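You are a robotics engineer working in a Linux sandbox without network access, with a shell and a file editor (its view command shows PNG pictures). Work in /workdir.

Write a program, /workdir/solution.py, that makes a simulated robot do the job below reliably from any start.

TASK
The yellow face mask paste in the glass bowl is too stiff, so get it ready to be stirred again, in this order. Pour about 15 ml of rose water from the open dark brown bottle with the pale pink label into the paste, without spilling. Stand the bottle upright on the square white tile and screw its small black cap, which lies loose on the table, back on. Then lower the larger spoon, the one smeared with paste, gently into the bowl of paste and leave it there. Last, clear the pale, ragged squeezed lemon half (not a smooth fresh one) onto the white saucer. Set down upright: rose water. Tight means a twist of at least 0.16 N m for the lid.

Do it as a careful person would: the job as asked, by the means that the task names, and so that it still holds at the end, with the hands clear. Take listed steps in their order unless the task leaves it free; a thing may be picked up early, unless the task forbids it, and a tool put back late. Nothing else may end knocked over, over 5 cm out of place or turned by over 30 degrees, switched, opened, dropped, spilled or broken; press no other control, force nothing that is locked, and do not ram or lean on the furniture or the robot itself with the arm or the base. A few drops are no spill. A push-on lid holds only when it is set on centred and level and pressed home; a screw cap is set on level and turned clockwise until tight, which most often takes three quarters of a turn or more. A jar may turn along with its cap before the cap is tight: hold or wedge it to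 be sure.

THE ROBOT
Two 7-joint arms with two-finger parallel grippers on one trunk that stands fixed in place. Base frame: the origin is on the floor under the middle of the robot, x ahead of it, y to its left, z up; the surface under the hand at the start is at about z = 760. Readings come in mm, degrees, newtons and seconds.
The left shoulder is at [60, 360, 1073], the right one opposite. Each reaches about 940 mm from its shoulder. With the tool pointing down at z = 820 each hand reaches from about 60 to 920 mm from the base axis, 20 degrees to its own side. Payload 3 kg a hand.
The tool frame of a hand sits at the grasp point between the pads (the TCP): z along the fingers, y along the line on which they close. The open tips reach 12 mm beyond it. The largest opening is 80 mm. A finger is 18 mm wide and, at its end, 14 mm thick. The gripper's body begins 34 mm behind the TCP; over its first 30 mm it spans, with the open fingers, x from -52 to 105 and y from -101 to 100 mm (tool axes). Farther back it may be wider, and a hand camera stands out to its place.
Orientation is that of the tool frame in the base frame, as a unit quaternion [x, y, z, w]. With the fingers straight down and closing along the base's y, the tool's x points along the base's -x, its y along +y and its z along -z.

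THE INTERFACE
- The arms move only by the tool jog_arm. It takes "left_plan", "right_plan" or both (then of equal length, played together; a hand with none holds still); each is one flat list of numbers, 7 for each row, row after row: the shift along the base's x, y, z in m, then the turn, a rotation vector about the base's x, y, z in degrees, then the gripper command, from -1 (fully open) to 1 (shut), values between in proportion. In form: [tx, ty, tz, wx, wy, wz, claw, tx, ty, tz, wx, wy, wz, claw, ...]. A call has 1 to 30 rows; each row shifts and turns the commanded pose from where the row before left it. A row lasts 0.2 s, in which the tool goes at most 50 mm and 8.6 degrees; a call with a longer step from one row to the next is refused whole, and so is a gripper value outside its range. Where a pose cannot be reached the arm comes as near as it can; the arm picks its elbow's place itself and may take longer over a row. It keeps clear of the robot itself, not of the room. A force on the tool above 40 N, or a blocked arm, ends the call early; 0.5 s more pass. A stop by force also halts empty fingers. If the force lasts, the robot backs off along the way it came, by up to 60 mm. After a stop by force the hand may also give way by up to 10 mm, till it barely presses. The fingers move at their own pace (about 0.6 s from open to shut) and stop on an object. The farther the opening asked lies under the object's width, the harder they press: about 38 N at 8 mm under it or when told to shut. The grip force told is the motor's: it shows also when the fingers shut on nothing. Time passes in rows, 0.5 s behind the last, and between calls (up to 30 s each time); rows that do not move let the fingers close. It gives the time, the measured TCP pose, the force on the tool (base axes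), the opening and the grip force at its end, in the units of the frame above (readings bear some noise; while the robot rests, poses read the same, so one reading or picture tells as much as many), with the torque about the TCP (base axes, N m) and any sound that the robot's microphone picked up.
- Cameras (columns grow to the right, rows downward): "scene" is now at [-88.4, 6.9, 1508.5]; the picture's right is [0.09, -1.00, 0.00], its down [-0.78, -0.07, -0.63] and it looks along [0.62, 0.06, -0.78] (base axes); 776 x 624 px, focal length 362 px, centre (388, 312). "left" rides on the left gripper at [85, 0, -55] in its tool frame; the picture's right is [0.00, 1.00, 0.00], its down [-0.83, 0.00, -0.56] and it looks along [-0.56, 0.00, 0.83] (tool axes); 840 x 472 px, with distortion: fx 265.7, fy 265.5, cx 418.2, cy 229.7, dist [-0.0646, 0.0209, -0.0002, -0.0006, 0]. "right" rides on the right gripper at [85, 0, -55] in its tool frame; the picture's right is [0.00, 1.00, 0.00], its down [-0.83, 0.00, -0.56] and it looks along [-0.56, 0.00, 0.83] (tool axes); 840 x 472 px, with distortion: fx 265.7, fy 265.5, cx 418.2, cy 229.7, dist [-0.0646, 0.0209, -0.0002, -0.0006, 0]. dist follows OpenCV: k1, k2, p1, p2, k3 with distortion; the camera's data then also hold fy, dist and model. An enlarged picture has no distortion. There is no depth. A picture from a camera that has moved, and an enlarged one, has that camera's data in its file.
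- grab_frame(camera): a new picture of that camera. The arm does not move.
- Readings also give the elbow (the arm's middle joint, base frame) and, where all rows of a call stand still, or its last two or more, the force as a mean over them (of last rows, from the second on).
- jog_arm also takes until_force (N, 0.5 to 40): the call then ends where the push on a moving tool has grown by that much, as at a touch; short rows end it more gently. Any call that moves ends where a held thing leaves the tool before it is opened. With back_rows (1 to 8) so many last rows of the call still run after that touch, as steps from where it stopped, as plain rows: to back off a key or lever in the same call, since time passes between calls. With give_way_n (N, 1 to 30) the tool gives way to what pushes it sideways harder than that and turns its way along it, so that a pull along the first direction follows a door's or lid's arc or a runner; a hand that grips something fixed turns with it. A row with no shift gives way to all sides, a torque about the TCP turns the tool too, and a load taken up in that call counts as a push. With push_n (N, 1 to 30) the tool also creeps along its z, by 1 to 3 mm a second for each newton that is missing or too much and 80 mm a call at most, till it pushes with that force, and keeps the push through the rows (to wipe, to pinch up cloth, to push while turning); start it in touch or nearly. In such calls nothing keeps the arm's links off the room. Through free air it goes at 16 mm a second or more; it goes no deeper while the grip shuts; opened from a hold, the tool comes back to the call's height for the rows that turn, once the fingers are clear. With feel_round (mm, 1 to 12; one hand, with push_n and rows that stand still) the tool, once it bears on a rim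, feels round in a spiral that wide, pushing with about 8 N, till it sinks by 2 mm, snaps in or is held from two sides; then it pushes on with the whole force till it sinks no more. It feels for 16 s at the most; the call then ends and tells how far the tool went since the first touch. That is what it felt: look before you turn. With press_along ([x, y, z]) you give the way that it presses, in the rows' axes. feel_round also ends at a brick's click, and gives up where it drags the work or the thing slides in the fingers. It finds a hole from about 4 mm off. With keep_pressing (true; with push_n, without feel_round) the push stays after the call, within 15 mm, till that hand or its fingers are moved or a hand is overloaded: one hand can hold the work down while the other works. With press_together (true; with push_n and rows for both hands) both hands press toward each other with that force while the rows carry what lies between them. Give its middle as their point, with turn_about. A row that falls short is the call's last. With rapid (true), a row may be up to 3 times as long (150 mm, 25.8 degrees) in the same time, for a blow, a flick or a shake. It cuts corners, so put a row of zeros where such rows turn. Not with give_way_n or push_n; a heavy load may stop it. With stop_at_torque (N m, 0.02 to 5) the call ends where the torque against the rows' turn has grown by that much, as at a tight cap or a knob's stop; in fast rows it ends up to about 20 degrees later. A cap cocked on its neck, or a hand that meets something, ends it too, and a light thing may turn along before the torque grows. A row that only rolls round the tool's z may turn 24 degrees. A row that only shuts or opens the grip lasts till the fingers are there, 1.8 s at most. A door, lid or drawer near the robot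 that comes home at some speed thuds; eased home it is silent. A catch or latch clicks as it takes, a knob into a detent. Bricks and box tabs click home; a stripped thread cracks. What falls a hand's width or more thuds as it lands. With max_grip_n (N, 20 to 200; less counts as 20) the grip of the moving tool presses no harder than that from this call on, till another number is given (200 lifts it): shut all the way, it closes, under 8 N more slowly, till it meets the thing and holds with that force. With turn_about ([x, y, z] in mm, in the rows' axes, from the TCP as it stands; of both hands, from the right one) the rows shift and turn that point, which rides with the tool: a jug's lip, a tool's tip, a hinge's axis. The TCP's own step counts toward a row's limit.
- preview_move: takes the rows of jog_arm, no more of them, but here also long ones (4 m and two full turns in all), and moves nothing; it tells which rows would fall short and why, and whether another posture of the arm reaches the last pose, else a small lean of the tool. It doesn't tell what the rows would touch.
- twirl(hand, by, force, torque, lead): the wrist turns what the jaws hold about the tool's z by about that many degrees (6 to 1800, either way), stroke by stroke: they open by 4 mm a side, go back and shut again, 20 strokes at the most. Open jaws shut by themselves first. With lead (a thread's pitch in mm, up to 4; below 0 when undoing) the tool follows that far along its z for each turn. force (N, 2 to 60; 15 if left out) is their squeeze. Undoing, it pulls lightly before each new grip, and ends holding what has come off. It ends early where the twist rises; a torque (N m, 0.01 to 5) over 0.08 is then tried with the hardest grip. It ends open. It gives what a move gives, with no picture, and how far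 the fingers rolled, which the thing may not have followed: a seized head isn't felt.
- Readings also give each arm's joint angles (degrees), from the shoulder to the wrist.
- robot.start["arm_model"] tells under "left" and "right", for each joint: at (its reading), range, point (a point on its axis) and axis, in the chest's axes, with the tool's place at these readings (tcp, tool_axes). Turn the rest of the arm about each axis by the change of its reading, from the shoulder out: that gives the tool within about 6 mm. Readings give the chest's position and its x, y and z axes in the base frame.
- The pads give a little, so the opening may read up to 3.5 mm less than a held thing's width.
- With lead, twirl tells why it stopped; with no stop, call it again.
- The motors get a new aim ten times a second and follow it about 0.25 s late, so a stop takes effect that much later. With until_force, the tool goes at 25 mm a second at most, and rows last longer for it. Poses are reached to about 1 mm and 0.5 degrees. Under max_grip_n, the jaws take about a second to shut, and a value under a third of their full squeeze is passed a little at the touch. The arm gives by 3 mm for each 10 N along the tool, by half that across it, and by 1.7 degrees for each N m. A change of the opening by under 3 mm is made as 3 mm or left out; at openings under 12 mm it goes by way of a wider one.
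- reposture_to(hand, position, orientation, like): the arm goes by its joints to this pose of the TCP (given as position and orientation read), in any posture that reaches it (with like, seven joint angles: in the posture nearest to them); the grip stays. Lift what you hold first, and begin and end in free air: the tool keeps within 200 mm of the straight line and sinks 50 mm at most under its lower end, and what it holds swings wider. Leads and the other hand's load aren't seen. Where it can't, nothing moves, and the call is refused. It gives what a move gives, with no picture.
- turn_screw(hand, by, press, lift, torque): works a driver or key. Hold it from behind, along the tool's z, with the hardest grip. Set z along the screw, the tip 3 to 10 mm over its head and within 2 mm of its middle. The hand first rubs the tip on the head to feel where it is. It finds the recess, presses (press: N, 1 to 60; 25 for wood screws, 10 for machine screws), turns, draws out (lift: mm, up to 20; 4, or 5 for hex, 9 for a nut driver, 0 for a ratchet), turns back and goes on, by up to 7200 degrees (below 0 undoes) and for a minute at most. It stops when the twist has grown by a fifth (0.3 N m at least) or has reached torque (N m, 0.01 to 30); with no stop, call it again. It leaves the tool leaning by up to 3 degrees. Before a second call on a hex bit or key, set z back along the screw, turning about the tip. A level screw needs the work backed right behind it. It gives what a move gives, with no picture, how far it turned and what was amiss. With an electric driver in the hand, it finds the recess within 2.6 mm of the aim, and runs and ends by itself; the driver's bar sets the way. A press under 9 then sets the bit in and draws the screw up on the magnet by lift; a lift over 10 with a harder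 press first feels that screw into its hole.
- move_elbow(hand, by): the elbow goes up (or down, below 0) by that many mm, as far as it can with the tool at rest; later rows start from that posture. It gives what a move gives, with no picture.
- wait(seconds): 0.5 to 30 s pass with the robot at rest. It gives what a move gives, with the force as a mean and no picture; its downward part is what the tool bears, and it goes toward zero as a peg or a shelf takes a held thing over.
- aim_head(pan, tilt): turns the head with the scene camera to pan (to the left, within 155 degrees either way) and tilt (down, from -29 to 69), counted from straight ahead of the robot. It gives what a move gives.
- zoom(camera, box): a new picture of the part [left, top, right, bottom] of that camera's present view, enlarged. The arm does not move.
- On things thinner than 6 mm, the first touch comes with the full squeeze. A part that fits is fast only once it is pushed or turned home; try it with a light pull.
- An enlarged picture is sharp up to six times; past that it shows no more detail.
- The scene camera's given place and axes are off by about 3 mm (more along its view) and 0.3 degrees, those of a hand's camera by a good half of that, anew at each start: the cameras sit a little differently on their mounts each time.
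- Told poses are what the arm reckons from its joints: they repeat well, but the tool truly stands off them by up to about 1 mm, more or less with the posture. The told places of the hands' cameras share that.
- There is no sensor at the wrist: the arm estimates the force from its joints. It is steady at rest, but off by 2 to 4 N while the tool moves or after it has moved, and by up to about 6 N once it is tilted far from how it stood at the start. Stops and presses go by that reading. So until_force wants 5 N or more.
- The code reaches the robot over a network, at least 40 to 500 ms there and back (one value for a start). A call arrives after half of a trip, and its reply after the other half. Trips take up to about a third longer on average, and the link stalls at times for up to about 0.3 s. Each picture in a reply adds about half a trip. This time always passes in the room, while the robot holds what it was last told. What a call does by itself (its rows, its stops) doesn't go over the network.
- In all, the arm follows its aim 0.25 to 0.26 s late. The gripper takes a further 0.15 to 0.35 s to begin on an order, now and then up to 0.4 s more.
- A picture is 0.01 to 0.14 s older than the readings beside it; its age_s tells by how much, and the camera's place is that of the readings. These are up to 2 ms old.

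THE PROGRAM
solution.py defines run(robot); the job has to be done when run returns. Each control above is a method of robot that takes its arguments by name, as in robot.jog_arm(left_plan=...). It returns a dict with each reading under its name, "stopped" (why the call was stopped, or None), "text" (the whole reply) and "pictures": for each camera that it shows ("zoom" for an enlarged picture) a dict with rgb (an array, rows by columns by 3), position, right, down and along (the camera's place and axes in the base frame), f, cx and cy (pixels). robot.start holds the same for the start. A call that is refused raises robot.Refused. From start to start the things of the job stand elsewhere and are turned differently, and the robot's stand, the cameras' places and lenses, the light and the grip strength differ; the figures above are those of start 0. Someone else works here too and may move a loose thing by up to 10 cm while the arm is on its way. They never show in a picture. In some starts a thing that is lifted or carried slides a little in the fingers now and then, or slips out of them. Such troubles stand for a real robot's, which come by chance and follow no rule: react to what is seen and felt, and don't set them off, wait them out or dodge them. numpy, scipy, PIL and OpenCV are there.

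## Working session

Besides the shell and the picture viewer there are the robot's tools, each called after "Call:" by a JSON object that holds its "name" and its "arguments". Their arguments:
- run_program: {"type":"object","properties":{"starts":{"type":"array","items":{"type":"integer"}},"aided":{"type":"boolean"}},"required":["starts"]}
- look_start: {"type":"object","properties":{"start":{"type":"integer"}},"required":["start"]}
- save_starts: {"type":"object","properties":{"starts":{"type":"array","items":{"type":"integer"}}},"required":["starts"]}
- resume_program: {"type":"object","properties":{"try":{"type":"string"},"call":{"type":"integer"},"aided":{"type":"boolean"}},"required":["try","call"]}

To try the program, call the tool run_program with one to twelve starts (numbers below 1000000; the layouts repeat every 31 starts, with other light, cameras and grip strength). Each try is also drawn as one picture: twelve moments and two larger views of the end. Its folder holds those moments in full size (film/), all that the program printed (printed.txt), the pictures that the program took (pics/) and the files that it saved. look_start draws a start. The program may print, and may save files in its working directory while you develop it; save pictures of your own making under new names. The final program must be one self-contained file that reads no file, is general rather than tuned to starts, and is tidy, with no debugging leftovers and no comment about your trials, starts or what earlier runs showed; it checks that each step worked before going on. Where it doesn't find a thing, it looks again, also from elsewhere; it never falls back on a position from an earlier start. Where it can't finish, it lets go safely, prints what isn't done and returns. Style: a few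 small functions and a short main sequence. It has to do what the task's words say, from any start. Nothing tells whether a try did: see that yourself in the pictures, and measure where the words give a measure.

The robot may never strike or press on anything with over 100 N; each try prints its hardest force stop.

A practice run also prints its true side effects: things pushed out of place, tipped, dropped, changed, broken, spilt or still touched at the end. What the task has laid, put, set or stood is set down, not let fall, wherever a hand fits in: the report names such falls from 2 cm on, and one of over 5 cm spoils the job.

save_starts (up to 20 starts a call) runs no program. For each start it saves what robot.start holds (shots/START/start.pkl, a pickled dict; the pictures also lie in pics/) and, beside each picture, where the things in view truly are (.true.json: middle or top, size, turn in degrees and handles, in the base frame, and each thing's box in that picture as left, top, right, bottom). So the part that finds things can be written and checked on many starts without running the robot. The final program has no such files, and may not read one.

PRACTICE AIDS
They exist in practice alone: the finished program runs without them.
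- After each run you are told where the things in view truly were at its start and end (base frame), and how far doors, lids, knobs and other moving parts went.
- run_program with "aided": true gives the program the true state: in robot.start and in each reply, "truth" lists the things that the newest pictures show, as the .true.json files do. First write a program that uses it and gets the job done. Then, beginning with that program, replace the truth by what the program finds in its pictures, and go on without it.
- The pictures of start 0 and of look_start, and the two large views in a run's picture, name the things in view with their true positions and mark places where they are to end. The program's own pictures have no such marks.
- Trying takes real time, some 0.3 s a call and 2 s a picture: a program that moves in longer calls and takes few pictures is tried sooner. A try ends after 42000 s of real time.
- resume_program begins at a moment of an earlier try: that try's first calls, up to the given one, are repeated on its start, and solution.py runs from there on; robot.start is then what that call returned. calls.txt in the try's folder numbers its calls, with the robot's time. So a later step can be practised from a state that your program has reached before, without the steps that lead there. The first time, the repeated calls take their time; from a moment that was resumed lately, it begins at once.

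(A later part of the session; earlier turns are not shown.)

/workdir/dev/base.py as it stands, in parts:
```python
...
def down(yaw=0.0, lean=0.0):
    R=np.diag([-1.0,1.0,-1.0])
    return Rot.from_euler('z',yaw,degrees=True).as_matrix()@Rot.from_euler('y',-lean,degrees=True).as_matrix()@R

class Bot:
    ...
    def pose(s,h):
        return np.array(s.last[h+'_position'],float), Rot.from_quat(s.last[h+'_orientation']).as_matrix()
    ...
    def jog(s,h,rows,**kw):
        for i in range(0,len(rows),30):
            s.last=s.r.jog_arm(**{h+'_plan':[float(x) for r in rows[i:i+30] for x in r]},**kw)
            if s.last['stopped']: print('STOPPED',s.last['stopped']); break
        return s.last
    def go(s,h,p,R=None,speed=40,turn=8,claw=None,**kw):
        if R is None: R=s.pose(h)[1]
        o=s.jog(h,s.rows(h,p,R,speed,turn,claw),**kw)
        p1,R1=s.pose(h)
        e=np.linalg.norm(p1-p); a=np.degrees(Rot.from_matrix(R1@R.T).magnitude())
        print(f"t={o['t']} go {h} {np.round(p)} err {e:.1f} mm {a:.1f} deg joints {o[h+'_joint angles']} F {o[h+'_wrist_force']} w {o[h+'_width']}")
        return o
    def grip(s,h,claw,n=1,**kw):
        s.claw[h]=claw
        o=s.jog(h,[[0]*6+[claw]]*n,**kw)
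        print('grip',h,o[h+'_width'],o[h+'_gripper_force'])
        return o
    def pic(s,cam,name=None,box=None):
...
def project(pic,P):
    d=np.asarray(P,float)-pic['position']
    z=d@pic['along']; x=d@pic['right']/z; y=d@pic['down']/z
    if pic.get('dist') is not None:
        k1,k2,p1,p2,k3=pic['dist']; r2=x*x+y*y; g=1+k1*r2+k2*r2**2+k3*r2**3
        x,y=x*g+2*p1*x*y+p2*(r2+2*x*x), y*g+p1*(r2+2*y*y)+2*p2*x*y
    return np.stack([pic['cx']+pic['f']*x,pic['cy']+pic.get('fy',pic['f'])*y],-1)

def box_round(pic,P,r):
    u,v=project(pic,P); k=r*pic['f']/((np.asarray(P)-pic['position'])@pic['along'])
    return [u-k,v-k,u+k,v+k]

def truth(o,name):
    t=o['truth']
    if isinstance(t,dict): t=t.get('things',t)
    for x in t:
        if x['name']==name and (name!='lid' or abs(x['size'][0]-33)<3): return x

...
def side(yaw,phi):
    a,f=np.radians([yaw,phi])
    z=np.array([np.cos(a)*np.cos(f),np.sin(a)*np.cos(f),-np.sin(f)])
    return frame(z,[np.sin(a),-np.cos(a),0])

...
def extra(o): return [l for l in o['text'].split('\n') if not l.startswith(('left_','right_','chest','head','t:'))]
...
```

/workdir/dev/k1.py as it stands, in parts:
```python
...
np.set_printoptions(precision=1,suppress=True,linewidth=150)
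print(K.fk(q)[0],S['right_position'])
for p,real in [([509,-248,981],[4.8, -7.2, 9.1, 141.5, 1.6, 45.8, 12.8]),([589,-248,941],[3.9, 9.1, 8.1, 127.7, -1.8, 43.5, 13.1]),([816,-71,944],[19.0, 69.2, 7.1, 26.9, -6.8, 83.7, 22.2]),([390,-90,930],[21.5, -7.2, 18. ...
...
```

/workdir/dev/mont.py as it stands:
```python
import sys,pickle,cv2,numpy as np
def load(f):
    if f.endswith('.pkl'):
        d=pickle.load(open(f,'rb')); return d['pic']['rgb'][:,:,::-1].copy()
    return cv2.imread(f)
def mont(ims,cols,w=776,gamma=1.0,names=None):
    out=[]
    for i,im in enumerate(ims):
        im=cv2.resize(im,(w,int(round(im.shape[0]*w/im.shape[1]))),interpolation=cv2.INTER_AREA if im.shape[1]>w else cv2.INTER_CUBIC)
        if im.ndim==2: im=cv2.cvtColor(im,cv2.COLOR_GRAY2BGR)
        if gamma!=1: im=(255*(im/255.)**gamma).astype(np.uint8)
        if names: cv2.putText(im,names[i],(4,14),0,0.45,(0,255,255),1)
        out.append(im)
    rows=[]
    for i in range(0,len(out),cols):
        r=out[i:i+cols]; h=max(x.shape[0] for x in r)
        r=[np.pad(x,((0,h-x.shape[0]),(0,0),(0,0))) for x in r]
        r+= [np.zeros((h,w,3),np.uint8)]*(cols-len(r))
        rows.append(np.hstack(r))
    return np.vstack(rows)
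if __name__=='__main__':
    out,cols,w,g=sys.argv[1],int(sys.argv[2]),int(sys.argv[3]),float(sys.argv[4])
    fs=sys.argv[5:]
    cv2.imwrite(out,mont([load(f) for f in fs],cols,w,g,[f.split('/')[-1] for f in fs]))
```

Call:
{"name": "resume_program", "arguments": {"try": "runs/010_start2", "call": 59, "aided": true}}

```text
start 2: the program ran to its end; ended at 109 s after 25 calls; force stops 1, the hardest at 40 N; side effects: rose water/cap is still touched; picture: runs/011_start2/film.png
truly, at the start (base frame, mm): rose water bottle middle [569.0, -248.0, 811.0], turned 38.0 degrees; glass mixing bowl middle [816.0, -71.0, 784.0], turned 4.0 degrees; white test tile middle [512.0, -106.0, 763.0], turned 52.0 degrees; dessert spoon middle [371.0, 127.0, 767.0], turned -82.0 degrees; squeezed lemon half middle [568.0, 25.0, 775.0]; saucer middle [776.0, 176.0, 770.0], turned -129.0 degrees; empty glass bowl middle [575.0, 375.0, 784.0], turned 90.0 degrees; lid middle [390.0, -90.0, 770.0], turned 90.0 degrees; dial middle [415.0, 385.0, 808.0], turned to 0.0 degrees (shut 0.0, open 355.0); lid middle [305.0, -555.0, 841.0], turned 110.0 degrees; teaspoon middle [435.0, -535.0, 767.0], turned 98.0 degrees; kitchen timer middle [415.0, 385.0, 777.0], turned 70.0 degrees; lid middle [565.0, 500.0, 842.0], turned 90.0 degrees
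truly, at the end (base frame, mm): rose water bottle middle [513.0, -106.0, 819.0], turned 24.0 degrees; glass mixing bowl middle [816.0, -71.0, 784.0], turned 4.0 degrees; white test tile middle [512.0, -103.0, 763.0], turned 52.0 degrees; dessert spoon middle [371.0, 127.0, 767.0], turned -82.0 degrees; squeezed lemon half middle [568.0, 25.0, 775.0]; saucer middle [776.0, 176.0, 770.0], turned -129.0 degrees; lid middle [513.0, -107.0, 864.0], turned -150.0 degrees; fresh lemon half middle [735.0, -455.0, 774.0]; teaspoon middle [435.0, -535.0, 767.0], turned 98.0 degrees
truly, parts that move: dial turns from 0 (shut) to 355 (open) degrees: 0 at the start, 0 to 0 on the way, 0 at the end
t 91.4 Tl [-0.09, 0.16, 0.17] Tr [-0.05, -0.02, 0.26] F [2.5, -1.2, 1.7] q7 -31.7 cap [513.0, -108.0, 864.0] -150.0 1 bottle [513.0, -107.0, 819.0] 24.0 1 rel 186.0 []
t=93.0 go right [ 513. -200.  859.] err 0.7 mm 0.1 deg joints [-11.7, 22.4, 11.7, 135.8, 78.4, 65.9, 24.6] F [3.2, 2.1, -2.1] w 80.0
22 45 every row is in reach
t=94.5 go right [ 513. -204.  843.] err 0.6 mm 0.3 deg joints [-14.3, 28.5, 11.4, 133.2, 79.3, 72.2, 20.2] F [3.6, 0.5, -0.3] w 80.0
15 40 every row is in reach
t=95.8 go right [ 513. -205.  829.] err 0.4 mm 0.2 deg joints [-15.9, 33.6, 11.3, 130.6, 78.8, 76.3, 17.5] F [3.2, -0.5, 1.0] w 80.0
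10 35 every row is in reach
t=97.3 go right [ 513. -207.  821.] err 0.5 mm 0.2 deg joints [-17.6, 37.9, 11.6, 128.4, 78.9, 80.5, 15.3] F [3.0, -0.8, 0.7] w 80.0
5 35 every row is in reach
t=98.7 go right [ 513. -205.  819.] err 1.1 mm 0.3 deg joints [-15.9, 35.2, 11.2, 130.0, 78.9, 76.1, 16.2] F [2.8, -0.2, -0.3] w 80.0
STOPPED stopped in row 13 (right hand): the force on the tool changed by as much as was asked; the commanded pose now lies on the row's line, as far along as the tool got
t=103.5 go right [ 513. -107.  802.] err 13.8 mm 0.3 deg joints [-10.0, 38.8, 16.6, 128.0, 87.7, 69.3, 14.9] F [3.0, 0.5, 0.5] w 80.0
["right joints allow a turn about the tool's z of: [100.0, -220.0]", 'stops so far: 1, the hardest at 40 N', "stopped in row 13 (right hand): the force on the tool changed by as much as was asked; the commanded pose now lies on the row's line, as far along as the tool got"]
-10 every row is in reach
-20 every row is in reach
-30 every row is in reach
-45 every row is in reach
-60 every row is in reach
10 every row is in reach
20 every row is in reach
30 every row is in reach
45 every row is in reach
60 every row is in reach
```

```bash
cd /workdir; cat runs/011_start2/printed.txt | cut -c1-300; cd runs/011_start2; python3 ../../dev/mont.py /workdir/m1.png 2 776 0.8 s1.pkl l.pkl r.pkl
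```

```text
t 91.4 Tl [-0.09, 0.16, 0.17] Tr [-0.05, -0.02, 0.26] F [2.5, -1.2, 1.7] q7 -31.7 cap [513.0, -108.0, 864.0] -150.0 1 bottle [513.0, -107.0, 819.0] 24.0 1 rel 186.0 []
t=93.0 go right [ 513. -200.  859.] err 0.7 mm 0.1 deg joints [-11.7, 22.4, 11.7, 135.8, 78.4, 65.9, 24.6] F [3.2, 2.1, -2.1] w 80.0
22 45 every row is in reach
t=94.5 go right [ 513. -204.  843.] err 0.6 mm 0.3 deg joints [-14.3, 28.5, 11.4, 133.2, 79.3, 72.2, 20.2] F [3.6, 0.5, -0.3] w 80.0
15 40 every row is in reach
t=95.8 go right [ 513. -205.  829.] err 0.4 mm 0.2 deg joints [-15.9, 33.6, 11.3, 130.6, 78.8, 76.3, 17.5] F [3.2, -0.5, 1.0] w 80.0
10 35 every row is in reach
t=97.3 go right [ 513. -207.  821.] err 0.5 mm 0.2 deg joints [-17.6, 37.9, 11.6, 128.4, 78.9, 80.5, 15.3] F [3.0, -0.8, 0.7] w 80.0
5 35 every row is in reach
t=98.7 go right [ 513. -205.  819.] err 1.1 mm 0.3 deg joints [-15.9, 35.2, 11.2, 130.0, 78.9, 76.1, 16.2] F [2.8, -0.2, -0.3] w 80.0
STOPPED stopped in row 13 (right hand): the force on the tool changed by as much as was asked; the commanded pose now lies on the row's line, as far along as the tool got
t=103.5 go right [ 513. -107.  802.] err 13.8 mm 0.3 deg joints [-10.0, 38.8, 16.6, 128.0, 87.7, 69.3, 14.9] F [3.0, 0.5, 0.5] w 80.0
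["right joints allow a turn about the tool's z of: [100.0, -220.0]", 'stops so far: 1, the hardest at 40 N', "stopped in row 13 (right hand): the force on the tool changed by as much as was asked; the commanded pose now lies on the row's line, as far along as the tool got"]
-10 every row is in reach
-20 every row is in reach
-30 every row is in reach
-45 every row is in reach
-60 every row is in reach
10 every row is in reach
20 every row is in reach
30 every row is in reach
45 every row is in reach
60 every row is in reach
```

View /workdir/m1.png

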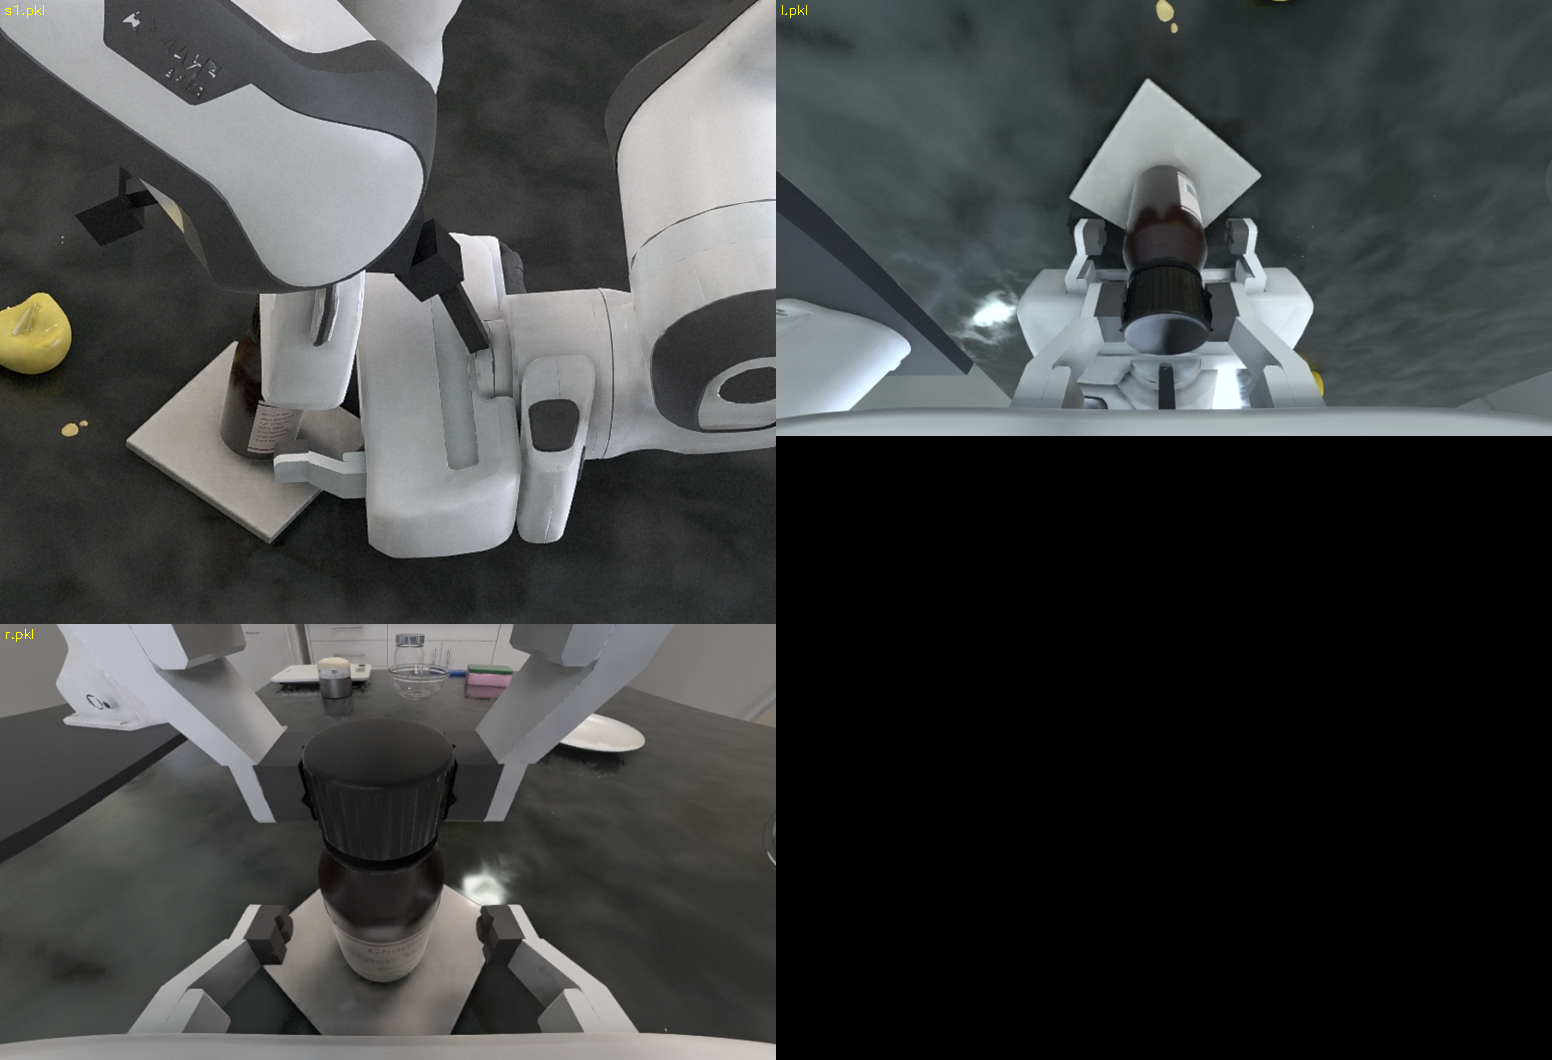

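```bash
cd /workdir; cat > dev/e9.py <<'E'
def run(robot):
    b=Bot(robot)
    h='right'; P=np.array([520,-60,1000.])
    b.go('left',[450,400,1100])
    for i,R in enumerate([side(90,30), down(0), down(90), down(-90), down(-170)]):
        if i==0: continue
        b.go(h,P,R)
        p=b.pic('scene'); b.pic('scene',f's{i}',box_round(p,P+[0,0,90],150))
    b.go(h,P,down(-90))
    b.go('left',[520,300,1080],down(-90,50))
    b.go('left',[520,200,1050],down(-90,90))
    for i,R in enumerate([down(-90), down(0), down(90)]):
        b.go(h,P,R)
        p=b.pic('left',f'l{i}'); b.pic('left',f'lz{i}',box_round(p,P+[0,0,90],130))
E
cat dev/base.py dev/e9.py > solution.py
```

```text
(no output)
```

Call:
{"name": "run_program", "arguments": {"starts": [2], "aided": true}}

```text
start 2: the program ran to its end; ended at 42 s after 25 calls; force stops 0; side effects: none; picture: runs/012_start2/film.png
truly, at the start (base frame, mm): rose water bottle middle [569.0, -248.0, 811.0], turned 38.0 degrees; glass mixing bowl middle [816.0, -71.0, 784.0], turned 4.0 degrees; white test tile middle [512.0, -106.0, 763.0], turned 52.0 degrees; dessert spoon middle [371.0, 127.0, 767.0], turned -82.0 degrees; squeezed lemon half middle [568.0, 25.0, 775.0]; saucer middle [776.0, 176.0, 770.0], turned -129.0 degrees; empty glass bowl middle [575.0, 375.0, 784.0], turned 90.0 degrees; lid middle [390.0, -90.0, 770.0], turned 90.0 degrees; dial middle [415.0, 385.0, 808.0], turned to 0.0 degrees (shut 0.0, open 355.0); lid middle [305.0, -555.0, 841.0], turned 110.0 degrees; teaspoon middle [435.0, -535.0, 767.0], turned 98.0 degrees; kitchen timer middle [415.0, 385.0, 777.0], turned 70.0 degrees; lid middle [565.0, 500.0, 842.0], turned 90.0 degrees
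truly, at the end (base frame, mm): rose water bottle middle [569.0, -248.0, 811.0], turned 38.0 degrees; glass mixing bowl middle [816.0, -71.0, 784.0], turned 4.0 degrees; white test tile middle [512.0, -106.0, 763.0], turned 52.0 degrees; dessert spoon middle [371.0, 127.0, 767.0], turned -82.0 degrees; squeezed lemon half middle [568.0, 25.0, 775.0]; saucer middle [776.0, 176.0, 770.0], turned -129.0 degrees; lid middle [390.0, -90.0, 770.0], turned 90.0 degrees; dial middle [415.0, 385.0, 808.0], turned to 0.0 degrees (shut 0.0, open 355.0); empty glass bowl middle [575.0, 375.0, 784.0], turned 90.0 degrees; kitchen timer middle [415.0, 385.0, 777.0], turned 70.0 degrees; lid middle [565.0, 500.0, 842.0], turned 90.0 degrees; small glass jar middle [565.0, 500.0, 803.0], turned 90.0 degrees
truly, parts that move: dial turns from 0 (shut) to 355 (open) degrees: 0 at the start, 0 to 0 on the way, 0 at the end
t=2.3 go left [ 450  400 1100] err 0.3 mm 0.2 deg joints [6.6, -29.5, -11.3, 143.1, -5.8, 65.9, -0.9] F [0.8, -0.7, -2.4] w 80.0
t=5.4 go right [ 520.  -60. 1000.] err 0.4 mm 0.0 deg joints [12.5, 5.1, 20.9, 123.6, -2.3, 51.6, 34.7] F [-0.7, -0.4, -0.2] w 80.0
t=10.4 go right [ 520.  -60. 1000.] err 0.5 mm 0.2 deg joints [9.0, 5.4, 24.5, 123.4, -2.8, 51.9, -54.7] F [0.0, 0.1, 1.1] w 80.0
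t=18.9 go right [ 520.  -60. 1000.] err 0.5 mm 0.4 deg joints [111.1, 37.6, -86.3, 120.6, 42.5, 64.3, 94.2] F [1.3, 1.4, 1.0] w 80.0
t=22.3 go right [ 520.  -60. 1000.] err 0.7 mm 37.6 deg joints [103.5, 93.0, -108.3, 116.7, 84.3, 107.6, 118.8] F [0.3, -0.3, 3.1] w 80.0
t=25.4 go right [ 520.  -60. 1000.] err 0.6 mm 0.4 deg joints [107.4, 79.0, -101.9, 117.1, 74.6, 95.6, 78.2] F [0.9, 1.0, -0.3] w 80.0
t=28.8 go left [ 520  300 1080] err 0.8 mm 0.2 deg joints [59.9, -25.2, -64.2, 136.2, 31.8, 61.3, -108.5] F [0.0, -2.4, -1.8] w 80.0
t=30.7 go left [ 520  200 1050] err 1.8 mm 0.0 deg joints [93.8, -42.3, -93.9, 139.7, 60.2, 58.5, -134.0] F [1.2, 0.9, -3.2] w 80.0
t=31.7 go right [ 520.  -60. 1000.] err 0.5 mm 0.2 deg joints [107.4, 79.0, -101.9, 117.2, 74.7, 95.2, 78.1] F [-0.1, 1.3, 0.9] w 80.0
t=36.1 go right [ 520.  -60. 1000.] err 0.6 mm 0.4 deg joints [108.8, 71.0, -98.6, 117.5, 69.2, 88.9, -9.9] F [0.0, 1.0, 1.4] w 80.0
t=40.4 go right [ 520.  -60. 1000.] err 0.4 mm 0.2 deg joints [110.3, 60.8, -94.8, 118.4, 62.0, 80.4, -96.9] F [0.7, 0.3, 0.3] w 80.0
```

```bash
cd /workdir/runs/012_start2; python3 ../../dev/mont.py /workdir/m1.png 3 560 0.8 s?.pkl l1.pkl lz?.pkl
```

```text
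(no output)
```

View /workdir/m1.png

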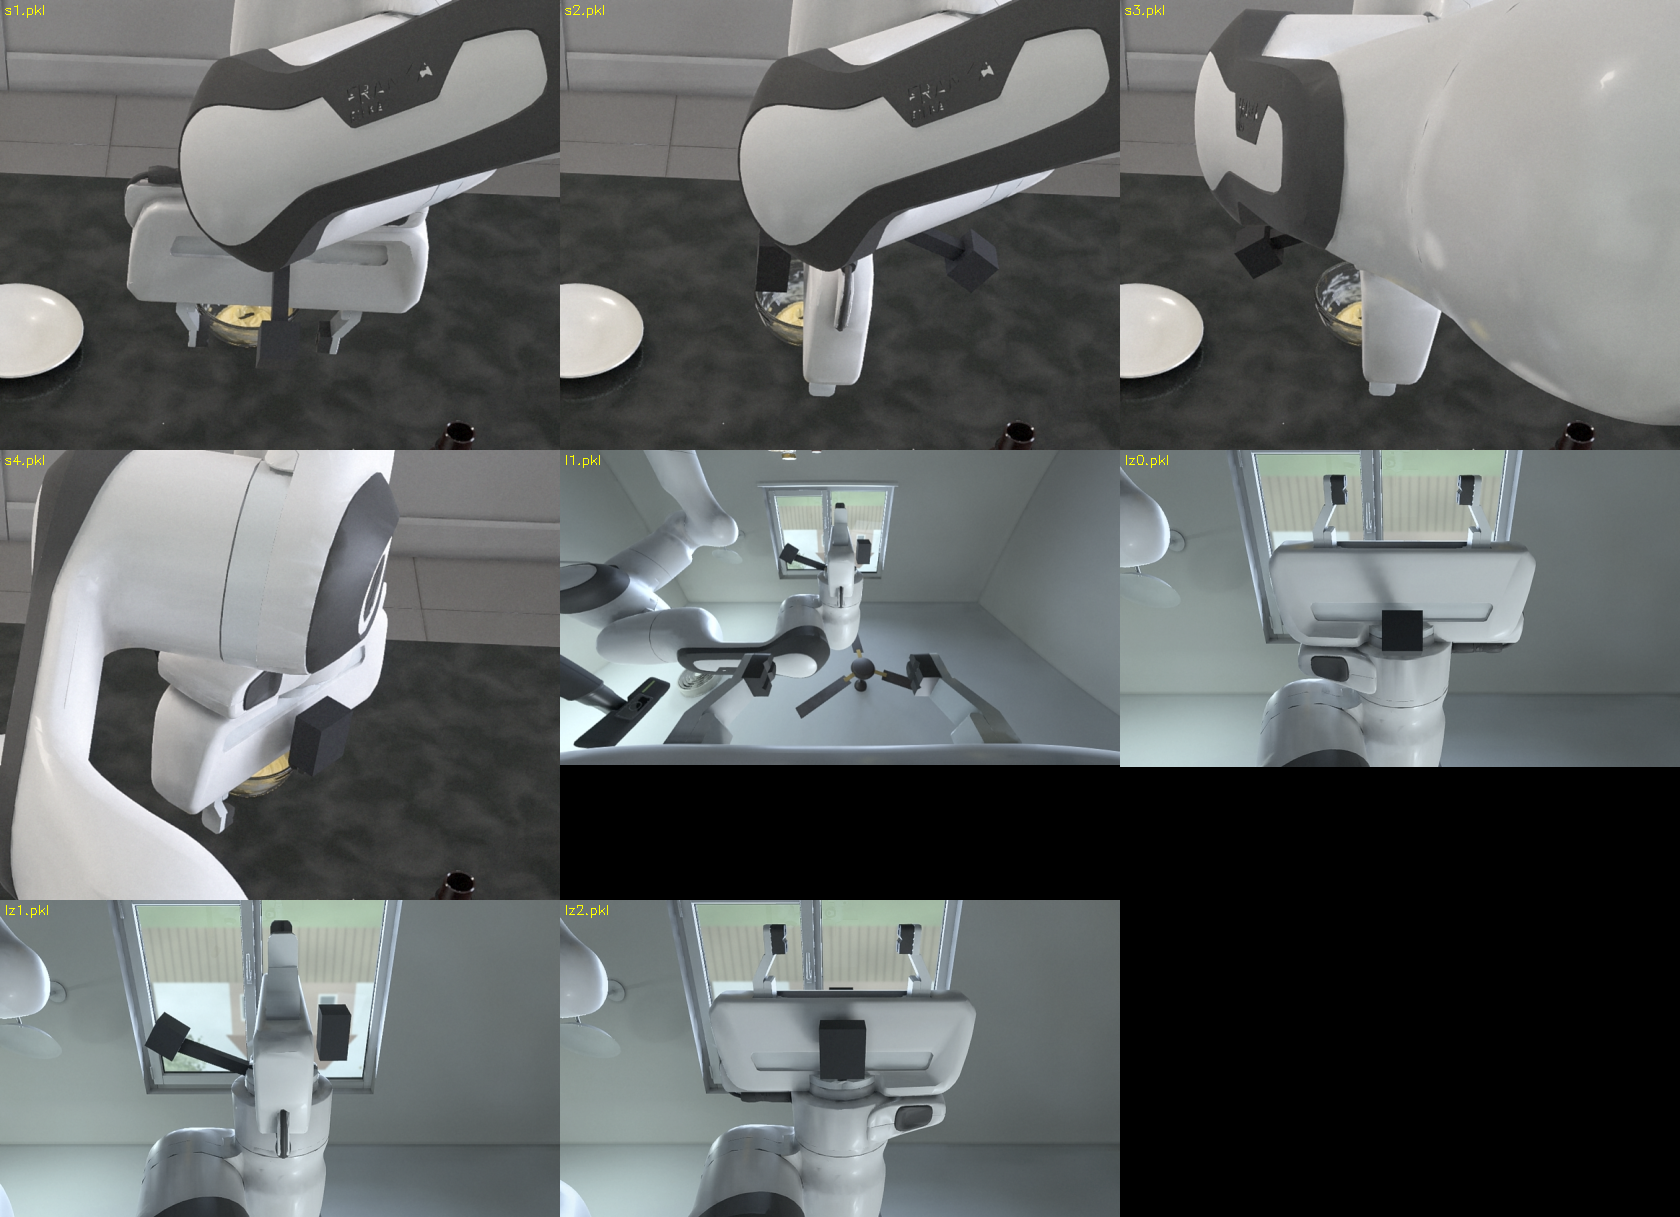

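```bash
cd /workdir; cat >> dev/base.py <<'E'

def plane_view(pic,c,half,res,R=np.eye(3)):
    n=int(2*half/res); g=(np.arange(n)-(n-1)/2)*res
    P=np.asarray(c)+g[None,:,None]*R[:,0]+g[:,None,None]*R[:,1]
    uv=project(pic,P).astype(np.float32)
    return cv2.remap(pic['rgb'],uv[...,0],uv[...,1],cv2.INTER_LINEAR)
E
cat > dev/g2.py <<'E'
exec(open('dev/base.py').read())
import sys; sys.path.insert(0,'dev'); from mont import mont
ims=[]
for f,ax in [('lz1',0),('lz2',1)]:
    d=pickle.load(open(f'runs/012_start2/{f}.pkl','rb')); pic=d['pic']; s=d['state']
    p=np.array(s['right_position']); R=Rot.from_quat(s['right_orientation']).as_matrix()
    im=plane_view(pic,p-R[:,2]*100,130,0.3125,np.column_stack([R[:,ax],R[:,2],R[:,2]]))[:,:,::-1].copy()
    for k in range(-120,121,20):
        u=int((k+130)/0.3125); cv2.line(im,(u,0),(u,831),(0,200,0),1); cv2.line(im,(0,u),(831,u),(0,200,0),1)
        cv2.putText(im,str(k),(u+2,825),0,0.4,(0,255,255)); cv2.putText(im,str(k-100),(2,u-2),0,0.4,(0,255,255))
    ims.append(im)
cv2.imwrite('m2.png',mont(ims,2,832,0.8))
E
python3 dev/g2.py
```

```text
(no output)
```

View /workdir/m2.png

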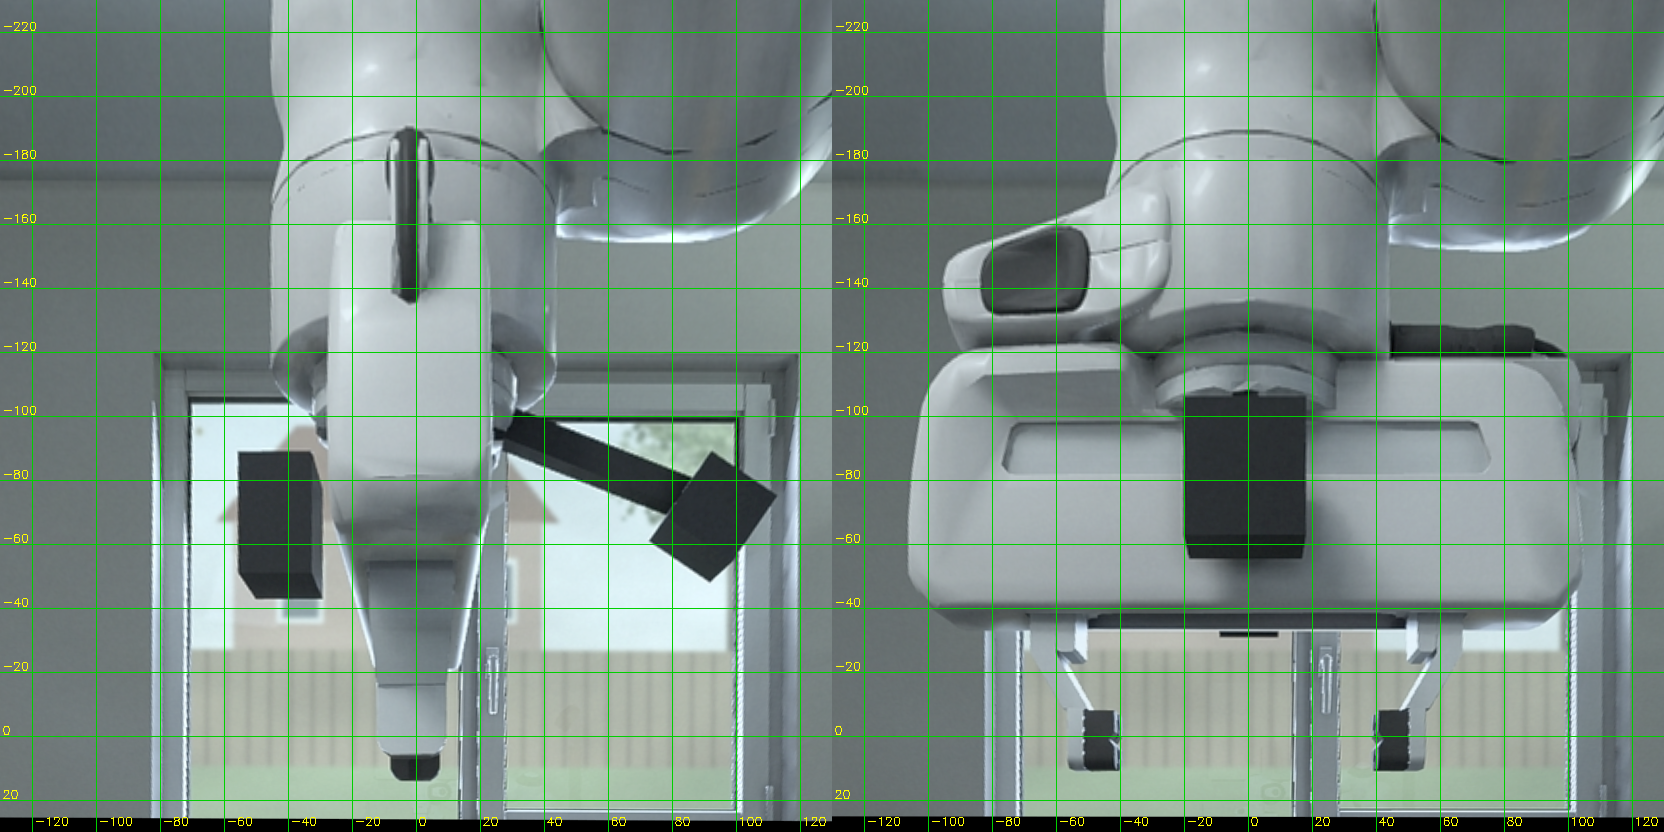

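```bash
cd /workdir; cat > dev/e10.py <<'E'
def run(robot):
    b=Bot(robot); b.claw['left']=1; b.claw['right']=-1
    def rep(o,h='left'):
        l,bt=truth(o,'lid'),truth(o,'rose water bottle')
        print('t',o['t'],'Tl',o['left_torque'][2],'Tr',o['right_torque'][2],'q7',o['left_joint angles'][6],'cap',l['centre'],l['yaw'],'bottle',bt['centre'],bt['yaw'],'rel',(l['yaw']-bt['yaw'])%360,[e[:150] for e in extra(o) if 'allow' not in e and 'so far' not in e])
    rep(b.jog('left',[[0]*6+[1]]*8,push_n=1))
    p,R=b.pose('left'); b.go('left',p+[0,0,150],speed=20)
    h='right'
    b.jog(h,[[0,0,0,*(-20*b.pose(h)[1][:,2]*-1*-1),-1]]*9)
    print(b.last['right_joint angles'])
    B=np.array(truth(b.last,'rose water bottle')['centre'])
    R=side(90,0)@np.diag([-1,-1,1.]); G=B+[0,0,-15]
    b.go(h,G-R[:,2]*100,R)
    o=b.go(h,G,R,speed=15); b.grip(h,1)
    p=b.pic('scene'); b.pic('scene','s1',box_round(p,B+[0,-50,50],160))
    for i in range(40):
        rep(b.jog('left',[[0,0,0,0,0,-1.5,1]]*2+[[0]*6+[1]]*2))
E
cat dev/base.py dev/e10.py > solution.py
```

```text
(no output)
```

Call:
{"name": "resume_program", "arguments": {"try": "runs/010_start2", "call": 59, "aided": true}}

```text
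start 2: the program ran to its end; ended at 170 s after 48 calls; force stops 0; side effects: rose water is still touched; rose water/cap is still touched; picture: runs/013_start2/film.png
truly, at the start (base frame, mm): rose water bottle middle [569.0, -248.0, 811.0], turned 38.0 degrees; glass mixing bowl middle [816.0, -71.0, 784.0], turned 4.0 degrees; white test tile middle [512.0, -106.0, 763.0], turned 52.0 degrees; dessert spoon middle [371.0, 127.0, 767.0], turned -82.0 degrees; squeezed lemon half middle [568.0, 25.0, 775.0]; saucer middle [776.0, 176.0, 770.0], turned -129.0 degrees; empty glass bowl middle [575.0, 375.0, 784.0], turned 90.0 degrees; lid middle [390.0, -90.0, 770.0], turned 90.0 degrees; dial middle [415.0, 385.0, 808.0], turned to 0.0 degrees (shut 0.0, open 355.0); lid middle [305.0, -555.0, 841.0], turned 110.0 degrees; teaspoon middle [435.0, -535.0, 767.0], turned 98.0 degrees; kitchen timer middle [415.0, 385.0, 777.0], turned 70.0 degrees; lid middle [565.0, 500.0, 842.0], turned 90.0 degrees
truly, at the end (base frame, mm): rose water bottle middle [511.0, -105.0, 967.0], turned -1.0 degrees; glass mixing bowl middle [816.0, -71.0, 784.0], turned 4.0 degrees; white test tile middle [512.0, -106.0, 763.0], turned 52.0 degrees; dessert spoon middle [371.0, 127.0, 767.0], turned -82.0 degrees; squeezed lemon half middle [568.0, 25.0, 775.0]; saucer middle [776.0, 176.0, 770.0], turned -129.0 degrees; lid middle [511.0, -105.0, 1012.0], turned 141.0 degrees
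truly, parts that move: dial turns from 0 (shut) to 355 (open) degrees: 0 at the start, 0 to 0 on the way, 0 at the end
0 bottle [511.0, -106.0, 967.0] 13.0 rel 143.0 []
t 136.3 Tl 0.43 Tr -0.42 q7 -93.7 cap [511.0, -106.0, 1012.0] 156.0 bottle [511.0, -106.0, 967.0] 13.0 rel 143.0 []
t 138.0 Tl 0.44 Tr -0.36 q7 -96.3 cap [511.0, -106.0, 1012.0] 156.0 bottle [511.0, -106.0, 967.0] 13.0 rel 143.0 []
t 139.6 Tl 0.4 Tr -0.33 q7 -99.4 cap [511.0, -106.0, 1012.0] 156.0 bottle [511.0, -106.0, 967.0] 14.0 rel 142.0 []
t 141.3 Tl 0.74 Tr -0.39 q7 -102.1 cap [511.0, -106.0, 1012.0] 156.0 bottle [511.0, -106.0, 967.0] 14.0 rel 142.0 []
t 142.9 Tl 0.62 Tr -0.61 q7 -104.9 cap [511.0, -106.0, 1012.0] 155.0 bottle [511.0, -105.0, 967.0] 13.0 rel 142.0 []
t 144.6 Tl 0.69 Tr -0.44 q7 -107.4 cap [511.0, -106.0, 1012.0] 155.0 bottle [511.0, -106.0, 967.0] 13.0 rel 142.0 []
t 146.2 Tl 0.53 Tr -0.45 q7 -110.4 cap [511.0, -106.0, 1012.0] 156.0 bottle [511.0, -105.0, 967.0] 13.0 rel 143.0 []
t 147.9 Tl 0.56 Tr -0.42 q7 -113.2 cap [511.0, -106.0, 1012.0] 155.0 bottle [511.0, -105.0, 967.0] 13.0 rel 142.0 []
t 149.5 Tl 0.57 Tr -0.32 q7 -116.3 cap [510.0, -106.0, 1012.0] 156.0 bottle [511.0, -105.0, 967.0] 13.0 rel 143.0 []
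t 151.2 Tl 0.35 Tr -0.38 q7 -119.2 cap [511.0, -106.0, 1012.0] 156.0 bottle [511.0, -105.0, 967.0] 13.0 rel 143.0 []
t 152.8 Tl 0.74 Tr -0.61 q7 -121.5 cap [511.0, -106.0, 1012.0] 155.0 bottle [511.0, -105.0, 967.0] 13.0 rel 142.0 []
t 154.5 Tl 0.53 Tr -0.53 q7 -124.4 cap [510.0, -105.0, 1012.0] 154.0 bottle [511.0, -105.0, 967.0] 12.0 rel 142.0 []
t 156.2 Tl 0.75 Tr -0.43 q7 -127.2 cap [511.0, -106.0, 1012.0] 151.0 bottle [511.0, -105.0, 967.0] 9.0 rel 142.0 []
t 157.8 Tl 0.49 Tr -0.43 q7 -130.3 cap [510.0, -105.0, 1012.0] 148.0 bottle [511.0, -105.0, 967.0] 6.0 rel 142.0 []
t 159.5 Tl 0.51 Tr -0.24 q7 -133.3 cap [510.0, -105.0, 1012.0] 145.0 bottle [511.0, -105.0, 967.0] 3.0 rel 142.0 []
t 161.1 Tl 0.49 Tr -0.04 q7 -136.3 cap [511.0, -105.0, 1012.0] 142.0 bottle [511.0, -105.0, 967.0] -1.0 rel 143.0 []
t 162.8 Tl 0.65 Tr -0.61 q7 -138.7 cap [511.0, -105.0, 1012.0] 141.0 bottle [511.0, -105.0, 967.0] -2.0 rel 143.0 []
t 164.4 Tl 0.69 Tr -0.71 q7 -141.5 cap [511.0, -105.0, 1012.0] 141.0 bottle [511.0, -106.0, 967.0] -1.0 rel 142.0 []
t 166.1 Tl 0.37 Tr -0.48 q7 -144.5 cap [511.0, -105.0, 1012.0] 141.0 bottle [511.0, -105.0, 967.0] -1.0 rel 142.0 []
t 167.7 Tl 0.52 Tr -0.33 q7 -147.5 cap [511.0, -105.0, 1012.0] 141.0 bottle [511.0, -105.0, 967.0] -1.0 rel 142.0 []
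t 169.3 Tl 0.41 Tr -0.39 q7 -150.1 cap [511.0, -105.0, 1012.0] 141.0 bottle [511.0, -105.0, 967.0] -1.0 rel 142.0 []
```

```bash
cd /workdir; cat runs/013_start2/printed.txt | cut -c1-250
```

```text
t 91.4 Tl 0.11 Tr 0.25 q7 -31.7 cap [513.0, -108.0, 864.0] -150.0 bottle [513.0, -107.0, 819.0] 24.0 rel 186.0 []
t=93.9 go left [ 513. -106. 1018.] err 1.6 mm 0.7 deg joints [19.6, 23.0, 29.9, 98.9, -12.6, 61.5, -36.4] F [1.6, 0.0, -3.2] w 32.4
[-17.6, 2.8, 7.1, 138.7, 68.1, 78.1, -141.6]
t=97.9 go right [ 512. -206.  952.] err 0.7 mm 0.6 deg joints [-17.2, 19.6, 10.1, 135.6, 81.3, 90.4, -154.3] F [4.1, -0.4, -0.4] w 80.0
t=100.2 go right [ 512. -106.  952.] err 0.4 mm 0.2 deg joints [-10.0, 19.7, 16.8, 136.1, 93.2, 82.4, -155.6] F [3.1, -0.4, -2.1] w 80.0
grip right 42.1 28.3
t 104.8 Tl 0.04 Tr -0.1 q7 -39.3 cap [512.0, -107.0, 1012.0] -153.0 bottle [512.0, -106.0, 967.0] 24.0 rel 183.0 []
t 106.4 Tl 0.22 Tr -0.1 q7 -42.2 cap [512.0, -107.0, 1012.0] -156.0 bottle [512.0, -106.0, 967.0] 24.0 rel 180.0 []
t 108.2 Tl -0.13 Tr -0.14 q7 -44.8 cap [512.0, -107.0, 1012.0] -159.0 bottle [512.0, -106.0, 967.0] 24.0 rel 177.0 []
t 109.8 Tl -0.24 Tr -0.01 q7 -47.9 cap [512.0, -107.0, 1012.0] -162.0 bottle [512.0, -106.0, 967.0] 24.0 rel 174.0 []
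t 111.4 Tl 0.06 Tr 0.05 q7 -50.5 cap [512.0, -107.0, 1012.0] -165.0 bottle [512.0, -106.0, 967.0] 24.0 rel 171.0 []
t 113.1 Tl -0.01 Tr 0.04 q7 -53.4 cap [512.0, -107.0, 1012.0] -168.0 bottle [512.0, -106.0, 967.0] 24.0 rel 168.0 []
t 114.8 Tl 0.0 Tr 0.02 q7 -56.4 cap [512.0, -107.0, 1012.0] -171.0 bottle [512.0, -106.0, 967.0] 24.0 rel 165.0 []
t 116.4 Tl 0.22 Tr -0.1 q7 -59.3 cap [512.0, -107.0, 1012.0] -174.0 bottle [512.0, -106.0, 967.0] 24.0 rel 162.0 []
t 118.0 Tl 0.06 Tr -0.12 q7 -61.8 cap [512.0, -107.0, 1012.0] -177.0 bottle [512.0, -106.0, 967.0] 24.0 rel 159.0 []
t 119.7 Tl 0.16 Tr -0.15 q7 -64.8 cap [512.0, -107.0, 1012.0] -180.0 bottle [512.0, -106.0, 967.0] 24.0 rel 156.0 []
t 121.3 Tl 0.11 Tr -0.3 q7 -67.6 cap [512.0, -107.0, 1012.0] 177.0 bottle [512.0, -106.0, 967.0] 24.0 rel 153.0 []
t 123.0 Tl 0.26 Tr -0.34 q7 -70.4 cap [512.0, -107.0, 1012.0] 174.0 bottle [512.0, -106.0, 967.0] 23.0 rel 151.0 []
t 124.6 Tl 0.16 Tr -0.45 q7 -73.1 cap [512.0, -107.0, 1012.0] 171.0 bottle [512.0, -106.0, 967.0] 23.0 rel 148.0 []
t 126.3 Tl 0.32 Tr -0.29 q7 -76.2 cap [512.0, -107.0, 1012.0] 168.0 bottle [512.0, -106.0, 967.0] 23.0 rel 145.0 []
t 128.0 Tl 0.33 Tr -0.25 q7 -79.2 cap [512.0, -107.0, 1012.0] 165.0 bottle [512.0, -106.0, 967.0] 23.0 rel 142.0 []
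t 129.6 Tl 0.29 Tr -0.24 q7 -82.1 cap [512.0, -106.0, 1012.0] 162.0 bottle [512.0, -105.0, 967.0] 20.0 rel 142.0 []
t 131.3 Tl 0.12 Tr 0.04 q7 -85.2 cap [511.0, -107.0, 1012.0] 159.0 bottle [512.0, -106.0, 967.0] 16.0 rel 143.0 []
t 132.9 Tl 0.44 Tr -0.32 q7 -87.4 cap [512.0, -107.0, 1012.0] 157.0 bottle [512.0, -106.0, 967.0] 14.0 rel 143.0 []
t 134.7 Tl 0.63 Tr -0.49 q7 -90.3 cap [511.0, -106.0, 1012.0] 156.0 bottle [511.0, -106.0, 967.0] 13.0 rel 143.0 []
t 136.3 Tl 0.43 Tr -0.42 q7 -93.7 cap [511.0, -106.0, 1012.0] 156.0 bottle [511.0, -106.0, 967.0] 13.0 rel 143.0 []
t 138.0 Tl 0.44 Tr -0.36 q7 -96.3 cap [511.0, -106.0, 1012.0] 156.0 bottle [511.0, -106.0, 967.0] 13.0 rel 143.0 []
t 139.6 Tl 0.4 Tr -0.33 q7 -99.4 cap [511.0, -106.0, 1012.0] 156.0 bottle [511.0, -106.0, 967.0] 14.0 rel 142.0 []
t 141.3 Tl 0.74 Tr -0.39 q7 -102.1 cap [511.0, -106.0, 1012.0] 156.0 bottle [511.0, -106.0, 967.0] 14.0 rel 142.0 []
t 142.9 Tl 0.62 Tr -0.61 q7 -104.9 cap [511.0, -106.0, 1012.0] 155.0 bottle [511.0, -105.0, 967.0] 13.0 rel 142.0 []
t 144.6 Tl 0.69 Tr -0.44 q7 -107.4 cap [511.0, -106.0, 1012.0] 155.0 bottle [511.0, -106.0, 967.0] 13.0 rel 142.0 []
t 146.2 Tl 0.53 Tr -0.45 q7 -110.4 cap [511.0, -106.0, 1012.0] 156.0 bottle [511.0, -105.0, 967.0] 13.0 rel 143.0 []
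t 147.9 Tl 0.56 Tr -0.42 q7 -113.2 cap [511.0, -106.0, 1012.0] 155.0 bottle [511.0, -105.0, 967.0] 13.0 rel 142.0 []
t 149.5 Tl 0.57 Tr -0.32 q7 -116.3 cap [510.0, -106.0, 1012.0] 156.0 bottle [511.0, -105.0, 967.0] 13.0 rel 143.0 []
t 151.2 Tl 0.35 Tr -0.38 q7 -119.2 cap [511.0, -106.0, 1012.0] 156.0 bottle [511.0, -105.0, 967.0] 13.0 rel 143.0 []
t 152.8 Tl 0.74 Tr -0.61 q7 -121.5 cap [511.0, -106.0, 1012.0] 155.0 bottle [511.0, -105.0, 967.0] 13.0 rel 142.0 []
t 154.5 Tl 0.53 Tr -0.53 q7 -124.4 cap [510.0, -105.0, 1012.0] 154.0 bottle [511.0, -105.0, 967.0] 12.0 rel 142.0 []
t 156.2 Tl 0.75 Tr -0.43 q7 -127.2 cap [511.0, -106.0, 1012.0] 151.0 bottle [511.0, -105.0, 967.0] 9.0 rel 142.0 []
t 157.8 Tl 0.49 Tr -0.43 q7 -130.3 cap [510.0, -105.0, 1012.0] 148.0 bottle [511.0, -105.0, 967.0] 6.0 rel 142.0 []
t 159.5 Tl 0.51 Tr -0.24 q7 -133.3 cap [510.0, -105.0, 1012.0] 145.0 bottle [511.0, -105.0, 967.0] 3.0 rel 142.0 []
t 161.1 Tl 0.49 Tr -0.04 q7 -136.3 cap [511.0, -105.0, 1012.0] 142.0 bottle [511.0, -105.0, 967.0] -1.0 rel 143.0 []
t 162.8 Tl 0.65 Tr -0.61 q7 -138.7 cap [511.0, -105.0, 1012.0] 141.0 bottle [511.0, -105.0, 967.0] -2.0 rel 143.0 []
t 164.4 Tl 0.69 Tr -0.71 q7 -141.5 cap [511.0, -105.0, 1012.0] 141.0 bottle [511.0, -106.0, 967.0] -1.0 rel 142.0 []
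t 166.1 Tl 0.37 Tr -0.48 q7 -144.5 cap [511.0, -105.0, 1012.0] 141.0 bottle [511.0, -105.0, 967.0] -1.0 rel 142.0 []
t 167.7 Tl 0.52 Tr -0.33 q7 -147.5 cap [511.0, -105.0, 1012.0] 141.0 bottle [511.0, -105.0, 967.0] -1.0 rel 142.0 []
t 169.3 Tl 0.41 Tr -0.39 q7 -150.1 cap [511.0, -105.0, 1012.0] 141.0 bottle [511.0, -105.0, 967.0] -1.0 rel 142.0 []
```

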